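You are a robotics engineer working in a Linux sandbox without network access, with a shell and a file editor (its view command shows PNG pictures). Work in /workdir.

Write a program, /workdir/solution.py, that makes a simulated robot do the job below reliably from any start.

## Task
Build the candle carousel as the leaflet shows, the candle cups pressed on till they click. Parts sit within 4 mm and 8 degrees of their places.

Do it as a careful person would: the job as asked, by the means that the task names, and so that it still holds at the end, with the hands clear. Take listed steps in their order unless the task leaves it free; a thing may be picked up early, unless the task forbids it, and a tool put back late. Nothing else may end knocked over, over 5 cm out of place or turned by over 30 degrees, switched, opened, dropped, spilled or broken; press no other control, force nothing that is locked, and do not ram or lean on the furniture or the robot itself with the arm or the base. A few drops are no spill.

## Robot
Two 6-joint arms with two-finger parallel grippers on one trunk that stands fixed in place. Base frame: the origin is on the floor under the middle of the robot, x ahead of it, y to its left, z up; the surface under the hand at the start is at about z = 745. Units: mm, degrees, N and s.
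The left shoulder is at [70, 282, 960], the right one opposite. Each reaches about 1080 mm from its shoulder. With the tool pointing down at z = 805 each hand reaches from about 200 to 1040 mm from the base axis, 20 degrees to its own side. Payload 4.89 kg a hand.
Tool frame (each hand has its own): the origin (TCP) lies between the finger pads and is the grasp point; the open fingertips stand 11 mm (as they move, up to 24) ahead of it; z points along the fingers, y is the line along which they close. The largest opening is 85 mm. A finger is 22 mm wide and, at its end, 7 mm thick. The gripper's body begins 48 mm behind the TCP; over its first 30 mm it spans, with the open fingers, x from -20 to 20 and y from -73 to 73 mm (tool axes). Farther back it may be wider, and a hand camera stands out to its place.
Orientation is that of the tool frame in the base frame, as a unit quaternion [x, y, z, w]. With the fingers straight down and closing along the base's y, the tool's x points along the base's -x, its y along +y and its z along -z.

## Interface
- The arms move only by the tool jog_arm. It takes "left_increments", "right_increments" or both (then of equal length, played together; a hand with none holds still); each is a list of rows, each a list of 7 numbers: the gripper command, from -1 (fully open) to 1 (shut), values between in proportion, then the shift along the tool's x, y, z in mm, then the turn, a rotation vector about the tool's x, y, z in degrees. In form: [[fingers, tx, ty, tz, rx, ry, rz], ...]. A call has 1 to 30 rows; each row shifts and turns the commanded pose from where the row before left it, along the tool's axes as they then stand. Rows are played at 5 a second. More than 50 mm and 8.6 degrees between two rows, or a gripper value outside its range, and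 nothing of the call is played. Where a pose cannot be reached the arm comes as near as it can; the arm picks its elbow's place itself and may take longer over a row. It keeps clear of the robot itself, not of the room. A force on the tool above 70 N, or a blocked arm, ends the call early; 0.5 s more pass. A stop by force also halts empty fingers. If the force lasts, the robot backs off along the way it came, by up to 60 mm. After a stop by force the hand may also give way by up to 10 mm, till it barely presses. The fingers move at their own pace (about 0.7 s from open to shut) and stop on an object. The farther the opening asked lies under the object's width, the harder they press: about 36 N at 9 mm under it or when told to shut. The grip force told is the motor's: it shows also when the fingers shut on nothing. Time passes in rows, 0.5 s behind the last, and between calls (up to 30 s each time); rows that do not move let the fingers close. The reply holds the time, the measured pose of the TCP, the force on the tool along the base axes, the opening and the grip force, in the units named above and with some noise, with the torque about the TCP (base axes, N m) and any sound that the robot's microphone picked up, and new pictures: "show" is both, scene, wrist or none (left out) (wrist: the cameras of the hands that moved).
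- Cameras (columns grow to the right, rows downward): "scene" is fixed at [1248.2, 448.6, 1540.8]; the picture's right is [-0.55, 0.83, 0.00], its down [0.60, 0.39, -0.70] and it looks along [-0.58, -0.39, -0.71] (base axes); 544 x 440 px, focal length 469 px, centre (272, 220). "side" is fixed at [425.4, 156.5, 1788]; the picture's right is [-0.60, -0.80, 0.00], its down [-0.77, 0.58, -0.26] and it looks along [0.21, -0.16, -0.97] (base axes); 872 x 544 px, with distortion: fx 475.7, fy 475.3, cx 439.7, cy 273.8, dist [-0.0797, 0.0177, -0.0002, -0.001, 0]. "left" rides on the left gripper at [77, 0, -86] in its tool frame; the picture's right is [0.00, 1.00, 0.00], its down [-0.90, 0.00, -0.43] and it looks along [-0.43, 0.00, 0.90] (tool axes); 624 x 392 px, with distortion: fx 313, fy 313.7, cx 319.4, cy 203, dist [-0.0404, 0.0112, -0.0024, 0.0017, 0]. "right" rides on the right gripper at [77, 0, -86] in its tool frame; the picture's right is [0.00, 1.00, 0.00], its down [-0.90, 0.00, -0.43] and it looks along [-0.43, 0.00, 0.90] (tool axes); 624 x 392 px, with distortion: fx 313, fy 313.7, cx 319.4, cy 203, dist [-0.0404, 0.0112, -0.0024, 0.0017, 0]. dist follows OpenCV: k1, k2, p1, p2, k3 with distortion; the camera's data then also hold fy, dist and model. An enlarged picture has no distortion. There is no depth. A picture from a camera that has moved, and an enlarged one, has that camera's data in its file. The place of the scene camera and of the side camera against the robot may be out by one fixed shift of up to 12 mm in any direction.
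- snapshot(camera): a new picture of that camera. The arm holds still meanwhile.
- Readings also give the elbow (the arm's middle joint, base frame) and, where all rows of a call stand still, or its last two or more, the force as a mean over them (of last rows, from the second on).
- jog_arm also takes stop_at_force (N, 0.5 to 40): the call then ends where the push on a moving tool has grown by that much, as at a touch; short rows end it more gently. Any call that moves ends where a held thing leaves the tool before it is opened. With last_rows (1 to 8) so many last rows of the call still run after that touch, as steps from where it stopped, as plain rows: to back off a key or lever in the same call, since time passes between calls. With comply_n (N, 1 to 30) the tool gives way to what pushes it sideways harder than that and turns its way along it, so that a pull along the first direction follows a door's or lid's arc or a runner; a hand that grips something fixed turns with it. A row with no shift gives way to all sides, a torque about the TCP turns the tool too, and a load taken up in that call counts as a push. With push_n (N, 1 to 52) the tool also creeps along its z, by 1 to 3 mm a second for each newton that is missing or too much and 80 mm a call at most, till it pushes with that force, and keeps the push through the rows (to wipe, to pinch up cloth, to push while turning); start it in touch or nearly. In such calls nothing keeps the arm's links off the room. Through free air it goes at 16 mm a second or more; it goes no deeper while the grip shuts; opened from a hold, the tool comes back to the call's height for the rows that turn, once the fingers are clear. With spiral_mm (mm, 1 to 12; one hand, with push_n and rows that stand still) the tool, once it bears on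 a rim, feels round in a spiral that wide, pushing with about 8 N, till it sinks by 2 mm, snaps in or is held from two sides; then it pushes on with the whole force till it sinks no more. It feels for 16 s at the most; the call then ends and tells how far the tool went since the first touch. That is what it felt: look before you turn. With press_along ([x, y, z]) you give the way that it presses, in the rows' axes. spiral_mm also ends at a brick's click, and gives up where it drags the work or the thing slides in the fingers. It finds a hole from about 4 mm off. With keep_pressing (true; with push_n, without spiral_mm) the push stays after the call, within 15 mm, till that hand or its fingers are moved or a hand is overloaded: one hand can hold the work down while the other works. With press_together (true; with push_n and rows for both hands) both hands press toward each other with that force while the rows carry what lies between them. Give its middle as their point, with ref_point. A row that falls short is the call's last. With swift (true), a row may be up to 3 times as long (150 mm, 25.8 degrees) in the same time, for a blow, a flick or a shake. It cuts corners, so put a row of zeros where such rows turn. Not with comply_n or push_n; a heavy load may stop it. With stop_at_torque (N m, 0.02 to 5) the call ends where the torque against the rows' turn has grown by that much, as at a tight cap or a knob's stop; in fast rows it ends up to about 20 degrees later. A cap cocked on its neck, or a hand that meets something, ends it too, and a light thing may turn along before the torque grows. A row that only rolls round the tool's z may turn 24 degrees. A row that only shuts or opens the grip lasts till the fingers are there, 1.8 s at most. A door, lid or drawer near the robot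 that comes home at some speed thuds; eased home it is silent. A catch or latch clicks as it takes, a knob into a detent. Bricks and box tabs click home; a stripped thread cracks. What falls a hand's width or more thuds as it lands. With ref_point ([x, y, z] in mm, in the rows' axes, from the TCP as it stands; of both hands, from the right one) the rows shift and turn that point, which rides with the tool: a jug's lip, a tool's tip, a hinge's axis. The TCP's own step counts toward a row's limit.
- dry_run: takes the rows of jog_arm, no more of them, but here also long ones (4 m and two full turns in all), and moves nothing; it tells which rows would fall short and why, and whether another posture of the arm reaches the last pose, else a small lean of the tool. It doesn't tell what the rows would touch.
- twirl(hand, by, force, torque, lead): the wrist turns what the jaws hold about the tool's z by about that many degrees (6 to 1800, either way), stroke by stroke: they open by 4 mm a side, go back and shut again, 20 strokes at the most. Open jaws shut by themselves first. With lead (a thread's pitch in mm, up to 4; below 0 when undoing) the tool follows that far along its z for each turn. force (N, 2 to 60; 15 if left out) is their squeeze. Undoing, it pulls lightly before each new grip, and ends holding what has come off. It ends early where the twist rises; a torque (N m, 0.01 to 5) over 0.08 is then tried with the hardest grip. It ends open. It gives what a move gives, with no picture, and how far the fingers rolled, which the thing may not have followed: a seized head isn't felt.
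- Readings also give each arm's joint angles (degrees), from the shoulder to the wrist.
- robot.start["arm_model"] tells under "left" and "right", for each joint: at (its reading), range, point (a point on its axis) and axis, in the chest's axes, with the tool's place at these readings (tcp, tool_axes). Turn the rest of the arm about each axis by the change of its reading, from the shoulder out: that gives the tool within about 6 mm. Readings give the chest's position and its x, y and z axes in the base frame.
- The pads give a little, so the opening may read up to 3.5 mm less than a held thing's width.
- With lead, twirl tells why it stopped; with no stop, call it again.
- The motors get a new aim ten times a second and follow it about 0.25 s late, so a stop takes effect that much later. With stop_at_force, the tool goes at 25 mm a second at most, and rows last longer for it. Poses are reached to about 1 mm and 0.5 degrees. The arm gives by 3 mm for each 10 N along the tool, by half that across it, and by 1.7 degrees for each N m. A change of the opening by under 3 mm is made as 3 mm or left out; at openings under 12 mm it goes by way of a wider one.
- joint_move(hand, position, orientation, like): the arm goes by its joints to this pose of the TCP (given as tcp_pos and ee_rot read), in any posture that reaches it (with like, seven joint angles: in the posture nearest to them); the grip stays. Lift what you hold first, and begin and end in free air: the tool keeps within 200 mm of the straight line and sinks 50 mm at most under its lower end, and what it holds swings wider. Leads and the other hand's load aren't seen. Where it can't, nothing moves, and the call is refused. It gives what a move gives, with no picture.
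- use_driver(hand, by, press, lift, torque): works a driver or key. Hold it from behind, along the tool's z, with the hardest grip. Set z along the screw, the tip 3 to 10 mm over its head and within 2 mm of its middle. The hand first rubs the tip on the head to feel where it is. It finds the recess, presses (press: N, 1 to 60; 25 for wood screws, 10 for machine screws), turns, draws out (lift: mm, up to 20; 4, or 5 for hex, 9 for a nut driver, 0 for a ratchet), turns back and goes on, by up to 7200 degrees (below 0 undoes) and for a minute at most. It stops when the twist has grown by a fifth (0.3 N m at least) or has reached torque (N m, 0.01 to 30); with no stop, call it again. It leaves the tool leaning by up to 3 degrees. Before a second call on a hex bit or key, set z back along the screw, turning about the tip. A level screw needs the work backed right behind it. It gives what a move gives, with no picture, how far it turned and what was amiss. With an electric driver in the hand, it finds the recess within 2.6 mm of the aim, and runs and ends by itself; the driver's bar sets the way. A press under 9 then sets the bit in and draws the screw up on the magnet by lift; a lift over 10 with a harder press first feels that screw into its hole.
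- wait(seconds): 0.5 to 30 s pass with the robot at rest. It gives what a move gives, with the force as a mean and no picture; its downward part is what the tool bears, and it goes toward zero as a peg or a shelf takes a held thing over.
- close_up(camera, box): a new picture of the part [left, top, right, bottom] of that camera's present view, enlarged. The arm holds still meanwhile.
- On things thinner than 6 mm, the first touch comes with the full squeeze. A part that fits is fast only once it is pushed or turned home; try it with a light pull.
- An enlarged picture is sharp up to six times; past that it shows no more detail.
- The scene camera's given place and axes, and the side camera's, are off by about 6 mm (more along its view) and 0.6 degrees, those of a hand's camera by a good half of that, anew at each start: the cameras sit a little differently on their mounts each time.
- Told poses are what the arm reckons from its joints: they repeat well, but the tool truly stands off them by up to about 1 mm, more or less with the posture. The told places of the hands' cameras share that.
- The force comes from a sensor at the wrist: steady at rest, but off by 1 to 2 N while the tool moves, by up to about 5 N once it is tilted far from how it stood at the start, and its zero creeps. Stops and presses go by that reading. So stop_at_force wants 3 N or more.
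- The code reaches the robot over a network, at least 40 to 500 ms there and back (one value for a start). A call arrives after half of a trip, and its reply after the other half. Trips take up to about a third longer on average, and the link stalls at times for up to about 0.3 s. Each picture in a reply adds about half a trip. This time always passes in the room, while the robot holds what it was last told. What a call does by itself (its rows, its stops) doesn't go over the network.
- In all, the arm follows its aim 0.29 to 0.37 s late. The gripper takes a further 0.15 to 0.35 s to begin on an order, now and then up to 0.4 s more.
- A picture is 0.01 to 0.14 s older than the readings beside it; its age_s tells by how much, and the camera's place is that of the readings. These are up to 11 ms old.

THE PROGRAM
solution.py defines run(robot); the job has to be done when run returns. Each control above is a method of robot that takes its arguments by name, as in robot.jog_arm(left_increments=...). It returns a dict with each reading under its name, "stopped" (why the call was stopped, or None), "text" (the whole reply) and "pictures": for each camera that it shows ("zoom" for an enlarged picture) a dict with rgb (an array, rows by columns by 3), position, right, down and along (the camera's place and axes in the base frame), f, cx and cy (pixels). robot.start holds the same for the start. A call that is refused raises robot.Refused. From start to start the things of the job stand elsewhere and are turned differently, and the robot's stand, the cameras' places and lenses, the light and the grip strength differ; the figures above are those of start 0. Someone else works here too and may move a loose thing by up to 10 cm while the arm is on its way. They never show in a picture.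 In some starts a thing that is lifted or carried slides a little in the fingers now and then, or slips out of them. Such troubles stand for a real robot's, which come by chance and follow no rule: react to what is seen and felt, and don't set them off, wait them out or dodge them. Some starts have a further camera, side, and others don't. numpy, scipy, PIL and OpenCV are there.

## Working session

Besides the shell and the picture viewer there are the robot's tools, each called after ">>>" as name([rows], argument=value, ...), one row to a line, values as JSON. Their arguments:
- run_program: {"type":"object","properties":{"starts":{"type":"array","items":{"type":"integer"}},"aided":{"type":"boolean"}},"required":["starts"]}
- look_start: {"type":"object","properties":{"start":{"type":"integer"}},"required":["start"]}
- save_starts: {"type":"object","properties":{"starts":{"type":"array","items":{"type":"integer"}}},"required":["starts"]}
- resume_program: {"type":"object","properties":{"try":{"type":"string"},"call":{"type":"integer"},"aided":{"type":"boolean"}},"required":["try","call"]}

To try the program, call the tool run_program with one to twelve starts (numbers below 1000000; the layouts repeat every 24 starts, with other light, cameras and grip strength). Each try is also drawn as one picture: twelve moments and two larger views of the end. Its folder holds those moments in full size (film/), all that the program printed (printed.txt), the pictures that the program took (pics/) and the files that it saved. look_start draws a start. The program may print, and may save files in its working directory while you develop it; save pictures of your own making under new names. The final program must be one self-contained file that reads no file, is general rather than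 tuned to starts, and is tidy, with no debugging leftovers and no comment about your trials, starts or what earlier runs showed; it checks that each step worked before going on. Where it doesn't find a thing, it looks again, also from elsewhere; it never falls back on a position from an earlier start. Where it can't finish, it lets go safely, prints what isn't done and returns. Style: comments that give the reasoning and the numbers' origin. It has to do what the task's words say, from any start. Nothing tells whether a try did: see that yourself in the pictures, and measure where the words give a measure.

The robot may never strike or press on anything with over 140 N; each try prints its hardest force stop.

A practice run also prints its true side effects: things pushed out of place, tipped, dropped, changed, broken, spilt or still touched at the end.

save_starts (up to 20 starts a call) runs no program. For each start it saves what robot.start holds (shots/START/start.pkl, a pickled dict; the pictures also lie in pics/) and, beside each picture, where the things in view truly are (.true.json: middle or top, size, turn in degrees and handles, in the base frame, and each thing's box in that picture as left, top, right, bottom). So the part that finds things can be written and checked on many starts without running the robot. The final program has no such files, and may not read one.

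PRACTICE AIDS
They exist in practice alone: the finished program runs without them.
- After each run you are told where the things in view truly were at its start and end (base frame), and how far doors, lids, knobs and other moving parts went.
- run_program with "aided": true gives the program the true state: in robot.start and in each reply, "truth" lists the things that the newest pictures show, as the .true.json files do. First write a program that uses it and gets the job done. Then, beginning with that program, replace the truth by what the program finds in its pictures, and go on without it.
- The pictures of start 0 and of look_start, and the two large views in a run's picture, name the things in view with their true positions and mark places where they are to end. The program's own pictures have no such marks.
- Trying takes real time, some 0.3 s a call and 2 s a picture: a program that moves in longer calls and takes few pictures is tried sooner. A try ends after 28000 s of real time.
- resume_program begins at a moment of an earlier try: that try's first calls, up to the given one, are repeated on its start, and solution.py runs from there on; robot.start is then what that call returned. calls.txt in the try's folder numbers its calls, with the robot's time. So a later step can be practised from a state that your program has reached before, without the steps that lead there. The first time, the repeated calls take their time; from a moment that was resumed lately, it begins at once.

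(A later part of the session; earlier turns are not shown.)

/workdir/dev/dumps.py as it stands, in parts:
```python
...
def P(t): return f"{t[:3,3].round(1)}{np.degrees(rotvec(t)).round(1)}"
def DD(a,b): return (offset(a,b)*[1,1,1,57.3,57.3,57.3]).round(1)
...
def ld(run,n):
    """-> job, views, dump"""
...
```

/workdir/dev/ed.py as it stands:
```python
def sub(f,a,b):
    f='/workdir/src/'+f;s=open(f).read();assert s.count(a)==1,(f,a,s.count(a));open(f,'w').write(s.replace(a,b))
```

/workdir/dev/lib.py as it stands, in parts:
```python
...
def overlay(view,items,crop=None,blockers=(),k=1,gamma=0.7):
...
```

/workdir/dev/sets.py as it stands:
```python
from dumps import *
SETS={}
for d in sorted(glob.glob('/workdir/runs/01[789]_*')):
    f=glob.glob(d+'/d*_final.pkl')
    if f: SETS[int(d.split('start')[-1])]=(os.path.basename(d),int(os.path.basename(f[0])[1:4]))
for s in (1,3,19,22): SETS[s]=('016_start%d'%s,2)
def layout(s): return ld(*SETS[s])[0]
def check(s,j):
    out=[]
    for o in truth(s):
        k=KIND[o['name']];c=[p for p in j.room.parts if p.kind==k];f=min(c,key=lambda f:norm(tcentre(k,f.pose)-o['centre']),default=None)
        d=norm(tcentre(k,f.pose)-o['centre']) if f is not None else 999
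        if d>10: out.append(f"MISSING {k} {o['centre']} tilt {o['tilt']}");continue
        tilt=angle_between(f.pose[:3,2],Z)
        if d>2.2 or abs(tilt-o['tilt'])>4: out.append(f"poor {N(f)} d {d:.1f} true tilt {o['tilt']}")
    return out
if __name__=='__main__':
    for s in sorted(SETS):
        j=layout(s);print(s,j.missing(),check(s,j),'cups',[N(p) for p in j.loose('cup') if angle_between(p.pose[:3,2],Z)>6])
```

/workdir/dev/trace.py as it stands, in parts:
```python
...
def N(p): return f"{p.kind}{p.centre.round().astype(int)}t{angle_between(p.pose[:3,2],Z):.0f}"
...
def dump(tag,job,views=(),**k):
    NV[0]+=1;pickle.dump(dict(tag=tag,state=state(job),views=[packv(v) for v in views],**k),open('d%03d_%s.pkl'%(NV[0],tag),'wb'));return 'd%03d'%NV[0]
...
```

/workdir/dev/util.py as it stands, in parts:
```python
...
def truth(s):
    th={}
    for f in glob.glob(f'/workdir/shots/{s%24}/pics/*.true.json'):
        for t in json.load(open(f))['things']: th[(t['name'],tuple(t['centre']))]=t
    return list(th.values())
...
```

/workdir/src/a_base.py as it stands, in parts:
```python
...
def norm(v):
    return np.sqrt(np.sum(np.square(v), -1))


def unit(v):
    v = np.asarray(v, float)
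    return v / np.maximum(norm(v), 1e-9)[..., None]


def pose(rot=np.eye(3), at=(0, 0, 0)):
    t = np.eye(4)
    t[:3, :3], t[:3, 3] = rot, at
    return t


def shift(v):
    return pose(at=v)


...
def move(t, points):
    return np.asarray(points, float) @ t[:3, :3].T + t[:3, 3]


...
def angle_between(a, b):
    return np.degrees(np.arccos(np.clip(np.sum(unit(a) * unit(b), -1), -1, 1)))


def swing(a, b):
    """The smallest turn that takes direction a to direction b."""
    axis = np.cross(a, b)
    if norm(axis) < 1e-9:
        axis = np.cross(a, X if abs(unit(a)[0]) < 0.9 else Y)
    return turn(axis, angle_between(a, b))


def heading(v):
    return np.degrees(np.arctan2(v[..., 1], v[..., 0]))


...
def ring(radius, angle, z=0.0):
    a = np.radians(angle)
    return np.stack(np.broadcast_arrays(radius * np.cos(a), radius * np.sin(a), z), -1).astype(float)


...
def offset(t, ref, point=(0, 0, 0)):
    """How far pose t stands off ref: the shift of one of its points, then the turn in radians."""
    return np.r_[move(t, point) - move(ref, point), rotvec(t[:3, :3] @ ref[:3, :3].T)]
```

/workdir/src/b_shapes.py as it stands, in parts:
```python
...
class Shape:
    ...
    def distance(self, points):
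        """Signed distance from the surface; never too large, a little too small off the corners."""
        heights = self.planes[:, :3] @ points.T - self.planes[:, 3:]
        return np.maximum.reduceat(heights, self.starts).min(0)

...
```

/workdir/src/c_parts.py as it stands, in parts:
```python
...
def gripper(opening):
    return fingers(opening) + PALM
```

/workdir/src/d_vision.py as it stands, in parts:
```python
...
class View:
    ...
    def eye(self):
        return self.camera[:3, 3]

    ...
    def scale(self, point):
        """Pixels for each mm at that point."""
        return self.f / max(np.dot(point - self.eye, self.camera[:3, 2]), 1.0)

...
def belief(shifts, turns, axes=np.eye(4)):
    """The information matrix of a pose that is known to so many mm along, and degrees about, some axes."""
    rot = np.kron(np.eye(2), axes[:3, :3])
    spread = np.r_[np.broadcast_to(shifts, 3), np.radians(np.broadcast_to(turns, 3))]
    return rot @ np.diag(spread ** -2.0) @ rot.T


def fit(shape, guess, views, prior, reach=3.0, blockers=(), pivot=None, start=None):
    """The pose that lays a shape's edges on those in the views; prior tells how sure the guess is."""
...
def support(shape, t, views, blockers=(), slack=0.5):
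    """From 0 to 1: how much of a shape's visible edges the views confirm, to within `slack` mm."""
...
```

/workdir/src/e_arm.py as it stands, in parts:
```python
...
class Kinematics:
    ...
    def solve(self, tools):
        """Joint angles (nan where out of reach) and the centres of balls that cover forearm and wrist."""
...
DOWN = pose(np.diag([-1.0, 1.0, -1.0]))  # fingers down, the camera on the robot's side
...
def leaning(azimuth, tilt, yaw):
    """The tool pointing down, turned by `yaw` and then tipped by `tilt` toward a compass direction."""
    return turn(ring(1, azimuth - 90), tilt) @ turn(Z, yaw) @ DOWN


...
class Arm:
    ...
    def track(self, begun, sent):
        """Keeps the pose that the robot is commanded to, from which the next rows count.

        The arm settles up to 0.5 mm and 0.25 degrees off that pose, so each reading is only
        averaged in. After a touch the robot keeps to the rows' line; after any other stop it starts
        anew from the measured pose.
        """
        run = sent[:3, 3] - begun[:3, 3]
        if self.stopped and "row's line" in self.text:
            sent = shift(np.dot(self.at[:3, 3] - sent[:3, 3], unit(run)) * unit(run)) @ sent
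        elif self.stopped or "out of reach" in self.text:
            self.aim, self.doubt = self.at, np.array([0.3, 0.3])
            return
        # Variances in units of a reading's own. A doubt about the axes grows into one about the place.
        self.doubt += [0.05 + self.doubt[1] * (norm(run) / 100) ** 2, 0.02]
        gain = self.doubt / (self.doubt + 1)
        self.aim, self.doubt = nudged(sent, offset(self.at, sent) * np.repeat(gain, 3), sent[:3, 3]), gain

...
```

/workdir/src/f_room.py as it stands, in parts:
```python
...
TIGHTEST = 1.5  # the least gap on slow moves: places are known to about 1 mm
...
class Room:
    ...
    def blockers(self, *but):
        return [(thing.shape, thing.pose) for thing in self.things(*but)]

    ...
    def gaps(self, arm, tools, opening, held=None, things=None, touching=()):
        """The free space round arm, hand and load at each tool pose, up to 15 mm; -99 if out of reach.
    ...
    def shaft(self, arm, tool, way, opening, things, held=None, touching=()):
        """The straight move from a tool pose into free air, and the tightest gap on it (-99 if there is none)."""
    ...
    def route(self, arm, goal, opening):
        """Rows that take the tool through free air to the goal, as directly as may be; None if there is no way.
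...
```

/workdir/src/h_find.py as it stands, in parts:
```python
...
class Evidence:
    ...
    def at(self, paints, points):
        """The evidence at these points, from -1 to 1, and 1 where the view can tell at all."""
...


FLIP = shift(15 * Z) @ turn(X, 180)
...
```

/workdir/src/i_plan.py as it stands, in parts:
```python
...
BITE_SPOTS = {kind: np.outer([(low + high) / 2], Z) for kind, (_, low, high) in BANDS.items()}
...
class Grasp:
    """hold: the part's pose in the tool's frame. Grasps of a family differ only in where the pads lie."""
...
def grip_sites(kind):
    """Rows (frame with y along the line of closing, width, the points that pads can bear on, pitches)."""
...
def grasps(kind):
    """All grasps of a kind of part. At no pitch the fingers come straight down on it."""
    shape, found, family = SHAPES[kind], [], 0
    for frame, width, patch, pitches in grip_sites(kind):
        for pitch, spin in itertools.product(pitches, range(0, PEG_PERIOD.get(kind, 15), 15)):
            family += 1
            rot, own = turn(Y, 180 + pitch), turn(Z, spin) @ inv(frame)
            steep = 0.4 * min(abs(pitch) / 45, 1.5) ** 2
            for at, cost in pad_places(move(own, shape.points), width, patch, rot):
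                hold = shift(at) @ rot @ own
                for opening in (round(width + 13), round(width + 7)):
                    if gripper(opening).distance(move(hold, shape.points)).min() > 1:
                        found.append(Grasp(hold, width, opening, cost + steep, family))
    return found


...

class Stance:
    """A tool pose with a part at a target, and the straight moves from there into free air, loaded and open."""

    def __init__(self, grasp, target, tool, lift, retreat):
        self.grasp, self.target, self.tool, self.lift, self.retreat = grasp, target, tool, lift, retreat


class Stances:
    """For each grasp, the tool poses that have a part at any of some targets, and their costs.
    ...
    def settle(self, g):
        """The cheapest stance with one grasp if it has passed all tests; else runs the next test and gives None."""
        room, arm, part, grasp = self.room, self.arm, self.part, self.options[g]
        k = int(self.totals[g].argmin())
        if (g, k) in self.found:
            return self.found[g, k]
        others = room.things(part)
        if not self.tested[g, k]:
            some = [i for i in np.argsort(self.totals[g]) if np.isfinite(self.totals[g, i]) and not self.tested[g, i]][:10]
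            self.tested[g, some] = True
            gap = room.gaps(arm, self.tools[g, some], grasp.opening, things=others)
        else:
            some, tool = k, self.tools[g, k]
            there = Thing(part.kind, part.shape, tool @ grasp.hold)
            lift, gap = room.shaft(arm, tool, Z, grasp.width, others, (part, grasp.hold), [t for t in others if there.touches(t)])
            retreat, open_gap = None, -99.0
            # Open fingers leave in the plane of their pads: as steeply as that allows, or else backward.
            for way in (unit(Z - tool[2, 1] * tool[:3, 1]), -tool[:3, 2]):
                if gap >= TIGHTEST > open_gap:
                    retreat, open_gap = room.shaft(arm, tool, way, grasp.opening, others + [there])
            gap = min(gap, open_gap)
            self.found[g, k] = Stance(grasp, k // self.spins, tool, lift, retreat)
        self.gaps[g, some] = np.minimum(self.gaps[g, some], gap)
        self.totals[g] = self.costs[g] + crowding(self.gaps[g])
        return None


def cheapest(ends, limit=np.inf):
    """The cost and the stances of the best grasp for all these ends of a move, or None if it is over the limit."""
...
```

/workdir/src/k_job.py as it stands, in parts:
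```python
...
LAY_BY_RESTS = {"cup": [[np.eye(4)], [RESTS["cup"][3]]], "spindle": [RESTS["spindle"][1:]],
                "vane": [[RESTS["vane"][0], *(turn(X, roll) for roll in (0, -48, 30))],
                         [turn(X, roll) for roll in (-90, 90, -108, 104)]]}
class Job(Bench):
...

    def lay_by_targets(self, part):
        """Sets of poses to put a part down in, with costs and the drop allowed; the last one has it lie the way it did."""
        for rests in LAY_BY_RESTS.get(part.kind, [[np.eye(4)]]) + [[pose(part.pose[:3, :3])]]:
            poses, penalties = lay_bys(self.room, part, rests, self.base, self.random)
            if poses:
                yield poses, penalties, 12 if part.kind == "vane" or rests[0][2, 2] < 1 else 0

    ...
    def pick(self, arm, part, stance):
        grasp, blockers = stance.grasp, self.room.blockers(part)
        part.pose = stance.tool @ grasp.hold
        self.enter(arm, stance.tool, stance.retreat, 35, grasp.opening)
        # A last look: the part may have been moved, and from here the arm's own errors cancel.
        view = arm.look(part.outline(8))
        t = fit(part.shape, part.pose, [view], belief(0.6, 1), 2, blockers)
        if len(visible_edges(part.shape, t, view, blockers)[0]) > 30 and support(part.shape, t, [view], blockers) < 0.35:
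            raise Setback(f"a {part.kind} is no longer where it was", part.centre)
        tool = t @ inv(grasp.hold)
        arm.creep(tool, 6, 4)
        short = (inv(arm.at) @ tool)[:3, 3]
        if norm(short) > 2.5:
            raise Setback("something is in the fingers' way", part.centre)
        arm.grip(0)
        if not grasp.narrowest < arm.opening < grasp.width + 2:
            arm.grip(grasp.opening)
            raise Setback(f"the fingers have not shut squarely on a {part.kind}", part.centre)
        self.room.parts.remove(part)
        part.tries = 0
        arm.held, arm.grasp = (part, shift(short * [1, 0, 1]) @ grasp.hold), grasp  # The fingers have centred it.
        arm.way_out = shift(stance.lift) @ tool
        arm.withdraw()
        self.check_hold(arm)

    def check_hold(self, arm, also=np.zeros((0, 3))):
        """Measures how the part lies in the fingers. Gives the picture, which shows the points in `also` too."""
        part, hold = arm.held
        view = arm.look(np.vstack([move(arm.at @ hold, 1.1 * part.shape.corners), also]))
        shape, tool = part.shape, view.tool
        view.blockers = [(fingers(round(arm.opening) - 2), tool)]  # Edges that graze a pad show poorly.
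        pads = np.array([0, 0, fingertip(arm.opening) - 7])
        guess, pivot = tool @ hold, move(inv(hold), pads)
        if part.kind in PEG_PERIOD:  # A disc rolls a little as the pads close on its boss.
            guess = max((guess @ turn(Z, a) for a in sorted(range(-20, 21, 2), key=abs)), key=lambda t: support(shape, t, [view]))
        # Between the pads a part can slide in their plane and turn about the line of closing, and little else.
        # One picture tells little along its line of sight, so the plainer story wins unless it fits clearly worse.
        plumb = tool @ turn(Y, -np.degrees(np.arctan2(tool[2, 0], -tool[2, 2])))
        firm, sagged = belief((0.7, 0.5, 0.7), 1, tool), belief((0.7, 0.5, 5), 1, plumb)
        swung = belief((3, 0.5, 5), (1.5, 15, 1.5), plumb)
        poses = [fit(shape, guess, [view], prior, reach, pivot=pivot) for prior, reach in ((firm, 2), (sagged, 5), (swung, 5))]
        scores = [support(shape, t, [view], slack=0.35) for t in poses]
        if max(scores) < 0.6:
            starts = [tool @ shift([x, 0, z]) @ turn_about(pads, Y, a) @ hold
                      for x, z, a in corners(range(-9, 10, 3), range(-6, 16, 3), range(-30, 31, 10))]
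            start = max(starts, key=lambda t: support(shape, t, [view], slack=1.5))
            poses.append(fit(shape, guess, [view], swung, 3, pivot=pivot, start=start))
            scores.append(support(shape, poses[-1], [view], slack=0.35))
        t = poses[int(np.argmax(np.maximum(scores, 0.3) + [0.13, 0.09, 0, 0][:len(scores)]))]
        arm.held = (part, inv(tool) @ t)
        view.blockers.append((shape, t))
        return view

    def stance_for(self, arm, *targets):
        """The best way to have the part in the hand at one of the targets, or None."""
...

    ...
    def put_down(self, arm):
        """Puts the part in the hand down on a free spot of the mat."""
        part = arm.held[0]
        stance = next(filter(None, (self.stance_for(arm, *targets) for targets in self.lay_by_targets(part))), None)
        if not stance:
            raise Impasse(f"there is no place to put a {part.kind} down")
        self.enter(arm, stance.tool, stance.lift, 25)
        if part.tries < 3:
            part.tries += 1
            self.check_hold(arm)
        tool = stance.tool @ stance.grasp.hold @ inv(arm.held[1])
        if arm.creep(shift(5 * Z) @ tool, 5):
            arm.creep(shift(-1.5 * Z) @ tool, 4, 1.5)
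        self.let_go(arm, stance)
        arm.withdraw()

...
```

```bash
cd /workdir && grep -n -E "^ ?1(4[0-9]|5[0-2])\b" runs/020_start19/calls.txt | cut -c1-260; head -3 runs/020_start19/calls.txt | cut -c1-200; cd dev; export OMP_NUM_THREADS=1; cat > t28.py <<'EOF'
from dumps import *
j,vs,D=ld('020_start19',12);a=j.arms[1];print(P(a.at),P(a.aim))
j,vs,D=ld('020_start19',11);a=j.arms[1];print(P(a.at),P(a.aim),a.kin.solve(a.at[None])[0])
toward = heading(j.room.mat[:3, 3] - a.kin.shoulder)
for reach, part, height in itertools.product((370, 430, 500), (0.3, 0.6, 1), (1080, 1020)):
    place = a.kin.shoulder * [1, 1, 0] + ring(reach, part * toward, height)
    path=j.room.route(a, shift(place) @ leaning(0, 0, part * toward), 30)
    if path:
        print(place);print(np.c_[np.array(path)[:,:3,3],a.kin.solve(np.array(path))[0]].round(0));break
j,vs,D=ld('020_start0',4);arm=j.active;part=arm.held[0]
print(P(arm.held[1]),arm.grasp.width,arm.grasp.opening)
print('own gap',gripper(30).distance(move(arm.held[1],part.shape.points)).min())
for T in j.lay_by_targets(part):
    S=Stances(j.room,arm,part,[Grasp(arm.held[1],arm.grasp.width,30)],*T);print(np.isfinite(S.totals).sum(),cheapest([S]),np.unique(S.gaps.round()))
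EOF
python3 t28.py
```

```text
140:140 328.0 s jog_arm
141:141 328.4 s close_up
142:142 330.1 s jog_arm
143:143 330.5 s close_up
144:144 337.2 s jog_arm
145:145 339.5 s jog_arm
146:146 340.0 s close_up
147:147 341.8 s jog_arm
148:148 342.2 s close_up
149:149 344.6 s jog_arm
150:150 345.0 s close_up
151:151 348.6 s jog_arm
152:152 352.9 s jog_arm
1 3.1 s jog_arm
2 5.7 s jog_arm
3 9.0 s jog_arm
[ 646.6 -408.   853.2][ -6.3 169.9   2.2] [ 646.7 -409.4  854. ][ -7.1 169.9   0.8]
[ 670.4 -112.3  874.8][-34.4 165.7   6. ] [ 669.8 -111.3  872.9][-35.4 166.3   3.5] [[ 14.18  29.67  97.32 137.85  86.47  -8.92]]
[ 425.65 -363.52 1080.  ]
[[ 647. -135.  892.   13.   25.  100.  135.   88.  -10.]
 [ 624. -159.  912.   12.   20.  104.  132.   88.  -11.]
 [ 601. -182.  931.   10.   16.  107.  130.   88.  -12.]
 [ 578. -206.  951.    8.   11.  110.  126.   88.  -14.]
 [ 555. -230.  970.    6.    6.  112.  123.   88.  -15.]
 [ 532. -253.  989.    3.    1.  113.  118.   88.  -16.]
 [ 510. -277. 1009.    0.   -4.  115.  114.   89.  -17.]
 [ 487. -300. 1028.   -3.   -9.  116.  109.   89.  -18.]
 [ 464. -324. 1048.   -6.  -13.  116.  104.   89.  -19.]
 [ 441. -348. 1067.  -10.  -17.  116.   99.   90.  -20.]
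 [ 426. -364. 1080.  -12.  -20.  115.   95.   90.  -21.]]
[-4.8 -0.3 19.3][-47.1  33.5 -90.4] 16.716662304662407 30
own gap 0.2110927719725808
0 None [-99.]
109 None [-99. -30. -26. -25. -24. -22. -19. -17. -15. -14. -13. -10.  -4.  -3.  -2.  -1.  -0.   6.   7.]
57 None [-99. -24. -18. -16. -12. -10.  -4.  -0.   7.]
```

```bash
cd /workdir/dev && export OMP_NUM_THREADS=1 OPENBLAS_NUM_THREADS=1 && cat t20.py && python3 - <<'EOF'
from ed import sub
sub('e_arm.py','''            sent = shift(np.dot(self.at[:3, 3] - sent[:3, 3], unit(run)) * unit(run)) @ sent
''','''            sent = shift(np.dot(self.at[:3, 3] - sent[:3, 3], unit(run)) * unit(run)) @ sent
            self.doubt[1] += np.degrees(norm(offset(sent, begun)[3:])) ** 2  # The turn was cut short too.
''')
sub('i_plan.py','''            for way in (unit(Z - tool[2, 1] * tool[:3, 1]), -tool[:3, 2]):
                if gap >= TIGHTEST > open_gap:
                    retreat, open_gap = room.shaft(arm, tool, way, grasp.opening, others + [there])
''','''            for way, things in ((unit(Z - tool[2, 1] * tool[:3, 1]), others + [there]), (-tool[:3, 2], others)):
                if gap >= TIGHTEST > open_gap:
                    retreat, open_gap = room.shaft(arm, tool, way, grasp.opening, things)
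''')
sub('i_plan.py','''class Stance:
''','''def squared(kind, hold, width):
    """What becomes of a rough hold if the part twists till it lies flat on the pads, which are then `width` apart."""
    closing, centre = hold[1, :3], move(hold, BITE_SPOTS[kind][0])
    face = closing * [1, 1, 0]
    if kind == "vane":
        face = min(grip_sites(kind), key=lambda site: angle_between(site[0][:3, 1], closing) + 20 * abs(site[1] - width))[0][:3, 1]
    return shift(centre * [1, 0, 1]) @ swing(hold[:3, :3] @ face, Y) @ shift(-centre) @ hold


class Stance:
''')
EOF
cat > t29.py <<'EOF'
from dumps import *
cases=[(0,3),(3,8),(3,13),(6,8),(11,3),(13,3),(13,8),(19,8),(19,14),(21,3),(21,13),(1,3)]
ims=[]
for s,n in cases:
    j,vs,D=ld('020_start%d'%s,n);arm=j.active;v=vs[0];part=arm.held[0];was=D['was'];v.blockers=v.blockers[:1]
    arm.grasp.rough=True
    arm.held=(part,squared('vane',was,arm.opening) if (s,n)!=(1,3) else was);h=arm.held[1];arm.look=lambda p:v;t0=time.time();j.check_hold(arm);v.blockers=v.blockers[:1]
    print(s,n,'w',arm.opening,'snap',DD(h,was),'then',DD(arm.held[1],h),'sup %.2f'%support(part.shape,v.tool@arm.held[1],[v],slack=.35),'%.1fs'%(time.time()-t0))
    ims.append(cv2.resize(overlay(v,[(part.shape,v.tool@arm.held[1])]),(440,276)))
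cv2.imwrite('/workdir/tmp/a.png',np.vstack([np.hstack(ims[i:i+3]) for i in range(0,12,3)]))
EOF
python3 t29.py
```

```text
from dumps import *
for rd in sys.argv[1:]:
  for f in sorted(glob.glob(f'/workdir/runs/{rd}/d*_hold.pkl')):
    n=int(os.path.basename(f)[1:4]);j,vs,D=ld(rd,n);arm=j.active;v=vs[0];k=arm.held[0].kind
    if k not in('candle','turntable'): continue
    if norm(offset(arm.held[1],D['was'])[:3])<1.5 and k=='candle': continue
    old=arm.held[1];arm.held=(arm.held[0],D['was']);arm.look=lambda p:v
    try: j.check_hold(arm)
    except Setback as e: print(e)
    v.blockers=v.blockers[:1];print(rd,n,k,DD(old,D['was']),DD(arm.held[1],D['was']),'%.2f'%support(SHAPES[k],v.tool@arm.held[1],[v],slack=.35))
0 3 w 14.7 snap [ 0.   0.3 -0.2 14.1  0.   0.1] then [ 0.2 -0.2 -0.3  0.8 -0.5  0. ] sup 0.82 0.1s
3 8 w 15.2 snap [  0.    0.1   0.  -18.7  -0.   22.7] then [  0.7  -0.5   1.4   1.1 -14.4   1.7] sup 0.95 0.4s
3 13 w 11.6 snap [  0.2   3.6   0.9 -27.6   0.    7.6] then [ -3.4   0.    4.7  -0.1 -19.    0.2] sup 0.88 0.3s
6 8 w 15.3 snap [  1.4  -4.1  -0.4  -9.5   0.  -35.4] then [ 7.2 -0.2 -7.4  1.6 22.4 -0.7] sup 0.48 0.4s
11 3 w 12.4 snap [-0.3 -3.5  0.8 26.3 -0.  10.1] then [ 2.5 -0.   2.7  0.5  8.4 -0.5] sup 0.77 0.0s
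13 3 w 11.2 snap [ -0.2   2.9   0.5 -19.9   0.   -8.8] then [-1.1  0.3 -1.1  0.5 -7.1 -0.7] sup 0.79 0.0s
13 8 w 12.5 snap [-0.3 -3.5  0.8 26.4 -0.  10.1] then [ 1.9 -0.   2.1  0.6  7.1 -0.6] sup 0.76 0.0s
19 8 w 11.3 snap [-0.4 -3.5  0.8 26.6  0.  14.4] then [ 0.3  0.4 -0.4 -0.5  0.6 -0.4] sup 0.77 0.0s
19 14 w 15.1 snap [  0.3  -3.3   0.2   9.6   0.  -15.4] then [ 0.6  0.5  1.8 -0.6  0.5  0.4] sup 0.71 0.1s
21 3 w 11.3 snap [-1.1 -3.   0.7 25.8 -0.  39.8] then [ 3.7 -0.1  0.6 -0.2 -0.3  1.6] sup 0.80 0.1s
21 13 w 11.3 snap [  0.4   4.1   1.2 -31.3   0.   10.8] then [ 0.2 -0.2 -0.  -0.2 -0.1  0. ] sup 0.61 0.0s
1 3 w 18.8 snap [0. 0. 0. 0. 0. 0.] then [ 0.7 -0.6 -0.9  1.8  1.  -2.2] sup 0.88 0.4s
```

View /workdir/tmp/a.png

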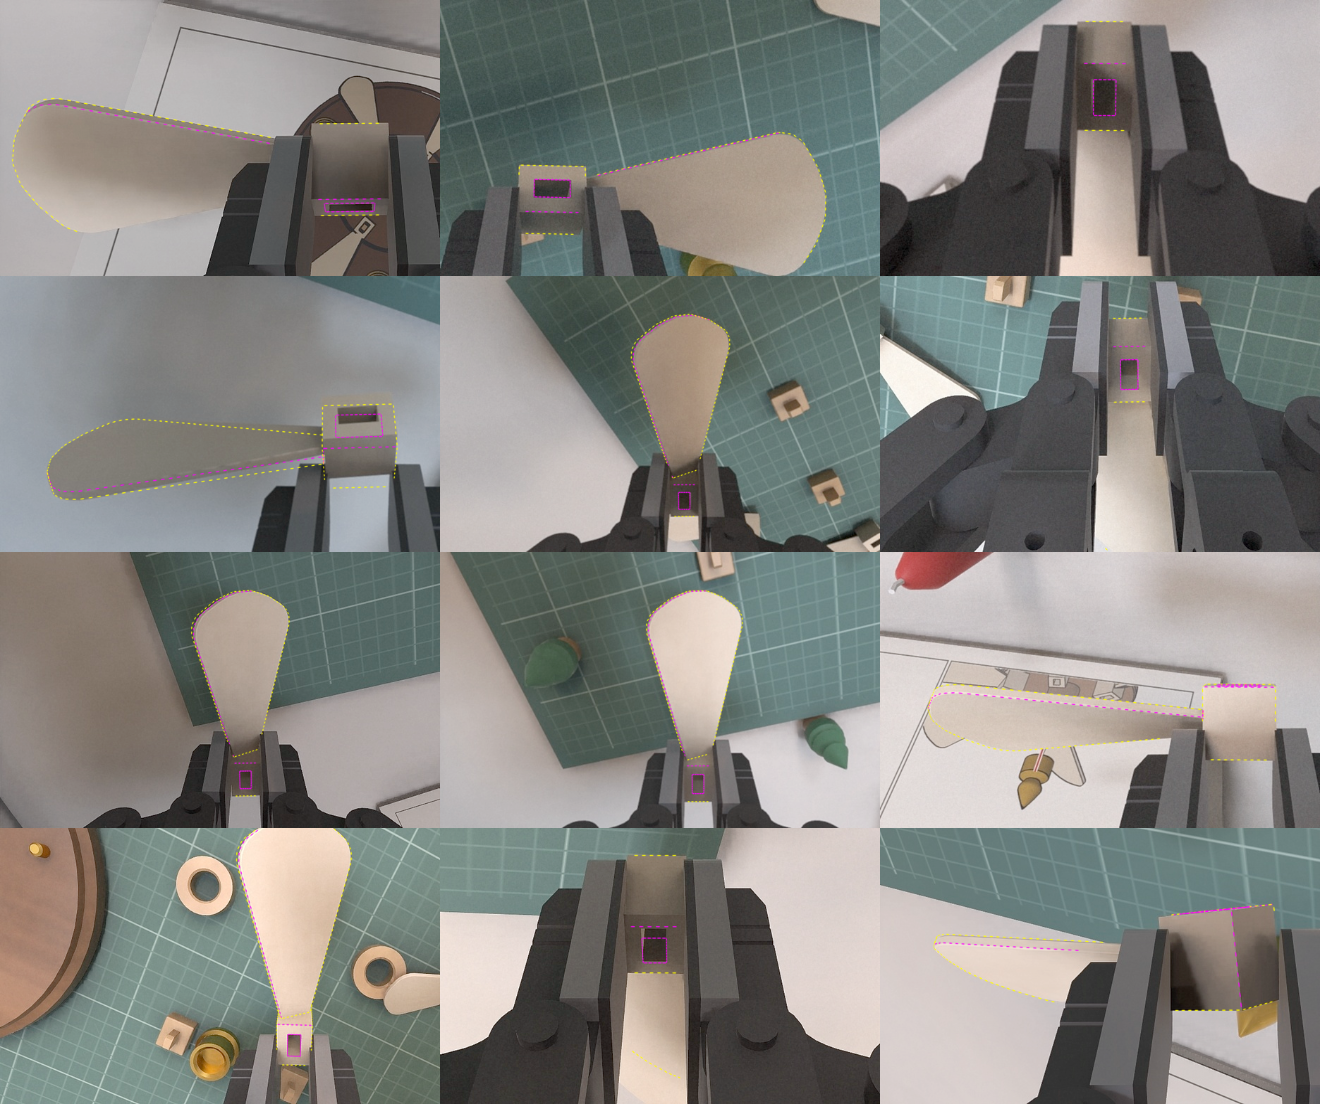

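```bash
cd /workdir/dev && export OMP_NUM_THREADS=1 OPENBLAS_NUM_THREADS=1 && python3 - <<'EOF'
from ed import sub
sub('k_job.py','''        arm.held, arm.grasp = (part, shift(short * [1, 0, 1]) @ grasp.hold), grasp  # The fingers have centred it.
''','''        hold = shift(short * [1, 0, 1]) @ grasp.hold  # The fingers have centred it.
        if grasp.rough and arm.opening < grasp.width - 1.2:
            hold = squared(part.kind, hold, arm.opening)
        arm.held, arm.grasp = (part, hold), grasp
''')
sub('k_job.py','''    def lay_by_targets(self, part):
        """Sets of poses to put a part down in, with costs and the drop allowed; the last one has it lie the way it did."""
        for rests in LAY_BY_RESTS.get(part.kind, [[np.eye(4)]]) + [[pose(part.pose[:3, :3])]]:
''','''    def lay_by_targets(self, part, *others):
        """Sets of poses to put a part down in, with costs and the drop allowed; last come those that don't right it."""
        for rests in LAY_BY_RESTS.get(part.kind, [[np.eye(4)]]) + [[pose(t[:3, :3])] for t in (part.pose, *others)]:
''')
sub('k_job.py','''        part = arm.held[0]
        stance = next(filter(None, (self.stance_for(arm, *targets) for targets in self.lay_by_targets(part))), None)
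''','''        part, hold = arm.held
        stance = next(filter(None, (self.stance_for(arm, *targets) for targets in self.lay_by_targets(part, DOWN @ hold))), None)
''')
sub('i_plan.py','''                        found.append(Grasp(hold, width, opening, cost + steep, family))
''','''                        unseen = 0.6 * (move(hold, shape.middle)[0] > 18)  # A blade on the camera's side is out of view.
                        found.append(Grasp(hold, width, opening, cost + steep + unseen, family))
''')
EOF
cat > t30.py <<'EOF'
from sets import *
# flip test on all close reviews of vanes in the survey runs
rows=[]
for s,(run,n) in sorted(SETS.items()):
    if not run.startswith(('017','018','019')): continue
    tr=[o for o in truth(s) if o['name']=='fan vane']
    for k in range(2,n):
        f=glob.glob(f'/workdir/runs/{run}/d{k:03d}_review.pkl')
        if not f: continue
        j,vs,D=ld(run,k)
        if not D['doubted']: continue
        p=j.room.parts[D['doubted']]
        if p.kind!='vane': continue
        o=min(tr,key=lambda o:norm(p.centre-o['centre']));B=j.room.blockers(p)
        t=fit(p.shape,p.pose,vs,belief(3,8),3,B)
        if abs(angle_between(t[:3,2],Z)-o['tilt'])>abs(angle_between(-t[:3,2],Z)-o['tilt']): t=t@FLIP
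        ts=[fit(p.shape,g,vs,belief(1,2),1.2,B) for g in (t,t@FLIP)]
        su=[support(p.shape,x,vs,B,.25) for x in ts]
        rows.append((s,k,D['doubted'],ts,o['tilt'],su))
        if su[0]-su[1]<.05: print(s,k,N(p),o['tilt'],np.round(su,3),'scale',[round(v.scale(p.centre),1) for v in vs])
pickle.dump(rows,open('/workdir/tmp/flips.pkl','wb'));print(len(rows),np.sort([r[5][0]-r[5][1] for r in rows]).round(2))
EOF
python3 t30.py
```

```text
4 7 vane[ 891 -305  759]t28 27 [0.5  0.52] scale [np.float64(4.7), np.float64(4.1), np.float64(3.8)]
6 5 vane[ 836 -407  763]t28 30 [0.68 0.64] scale [np.float64(5.2), np.float64(3.4), np.float64(3.4)]
6 6 vane[ 557 -351  760]t91 90 [0.67 0.79] scale [np.float64(3.0), np.float64(3.0), np.float64(2.9)]
6 7 vane[ 535 -811  755]t92 90 [0.43 0.53] scale [np.float64(3.7), np.float64(4.2), np.float64(5.2)]
9 6 vane[ 870 -163  764]t16 18 [0.55 0.5 ] scale [np.float64(3.3), np.float64(3.3), np.float64(4.5)]
11 7 vane[701 409 761]t90 90 [0.67 0.69] scale [np.float64(2.7), np.float64(2.9), np.float64(2.7)]
15 7 vane[866 279 770]t5 2 [0.69 0.65] scale [np.float64(2.9), np.float64(3.3), np.float64(2.9)]
17 7 vane[628 129 757]t90 90 [0.61 0.82] scale [np.float64(4.4), np.float64(4.4), np.float64(4.2)]
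18 9 vane[954 255 759]t93 90 [0.42 0.54] scale [np.float64(4.8), np.float64(5.2), np.float64(4.2)]
120 [-0.2  -0.13 -0.12 -0.1  -0.03 -0.02  0.04  0.05  0.05  0.06  0.06  0.06  0.06  0.06  0.07  0.07  0.07  0.07  0.07  0.07  0.07  0.07  0.07  0.07  0.07  0.08  0.08  0.08
  0.08  0.08  0.08  0.08  0.08  0.08  0.08  0.08  0.08  0.08  0.08  0.08  0.08  0.08  0.08  0.09  0.09  0.09  0.09  0.09  0.09  0.09  0.09  0.09  0.09  0.09  0.1   0.1
  0.1   0.1   0.1   0.1   0.1   0.1   0.1   0.1   0.1   0.11  0.11  0.11  0.11  0.11  0.11  0.11  0.11  0.11  0.11  0.11  0.11  0.11  0.11  0.12  0.12  0.12  0.12  0.12
  0.12  0.12  0.12  0.12  0.13  0.13  0.13  0.13  0.13  0.13  0.14  0.14  0.14  0.14  0.14  0.14  0.15  0.15  0.15  0.15  0.15  0.16  0.16  0.16  0.16  0.16  0.17  0.19
  0.2   0.2   0.21  0.21  0.22  0.22  0.28  0.29]
```

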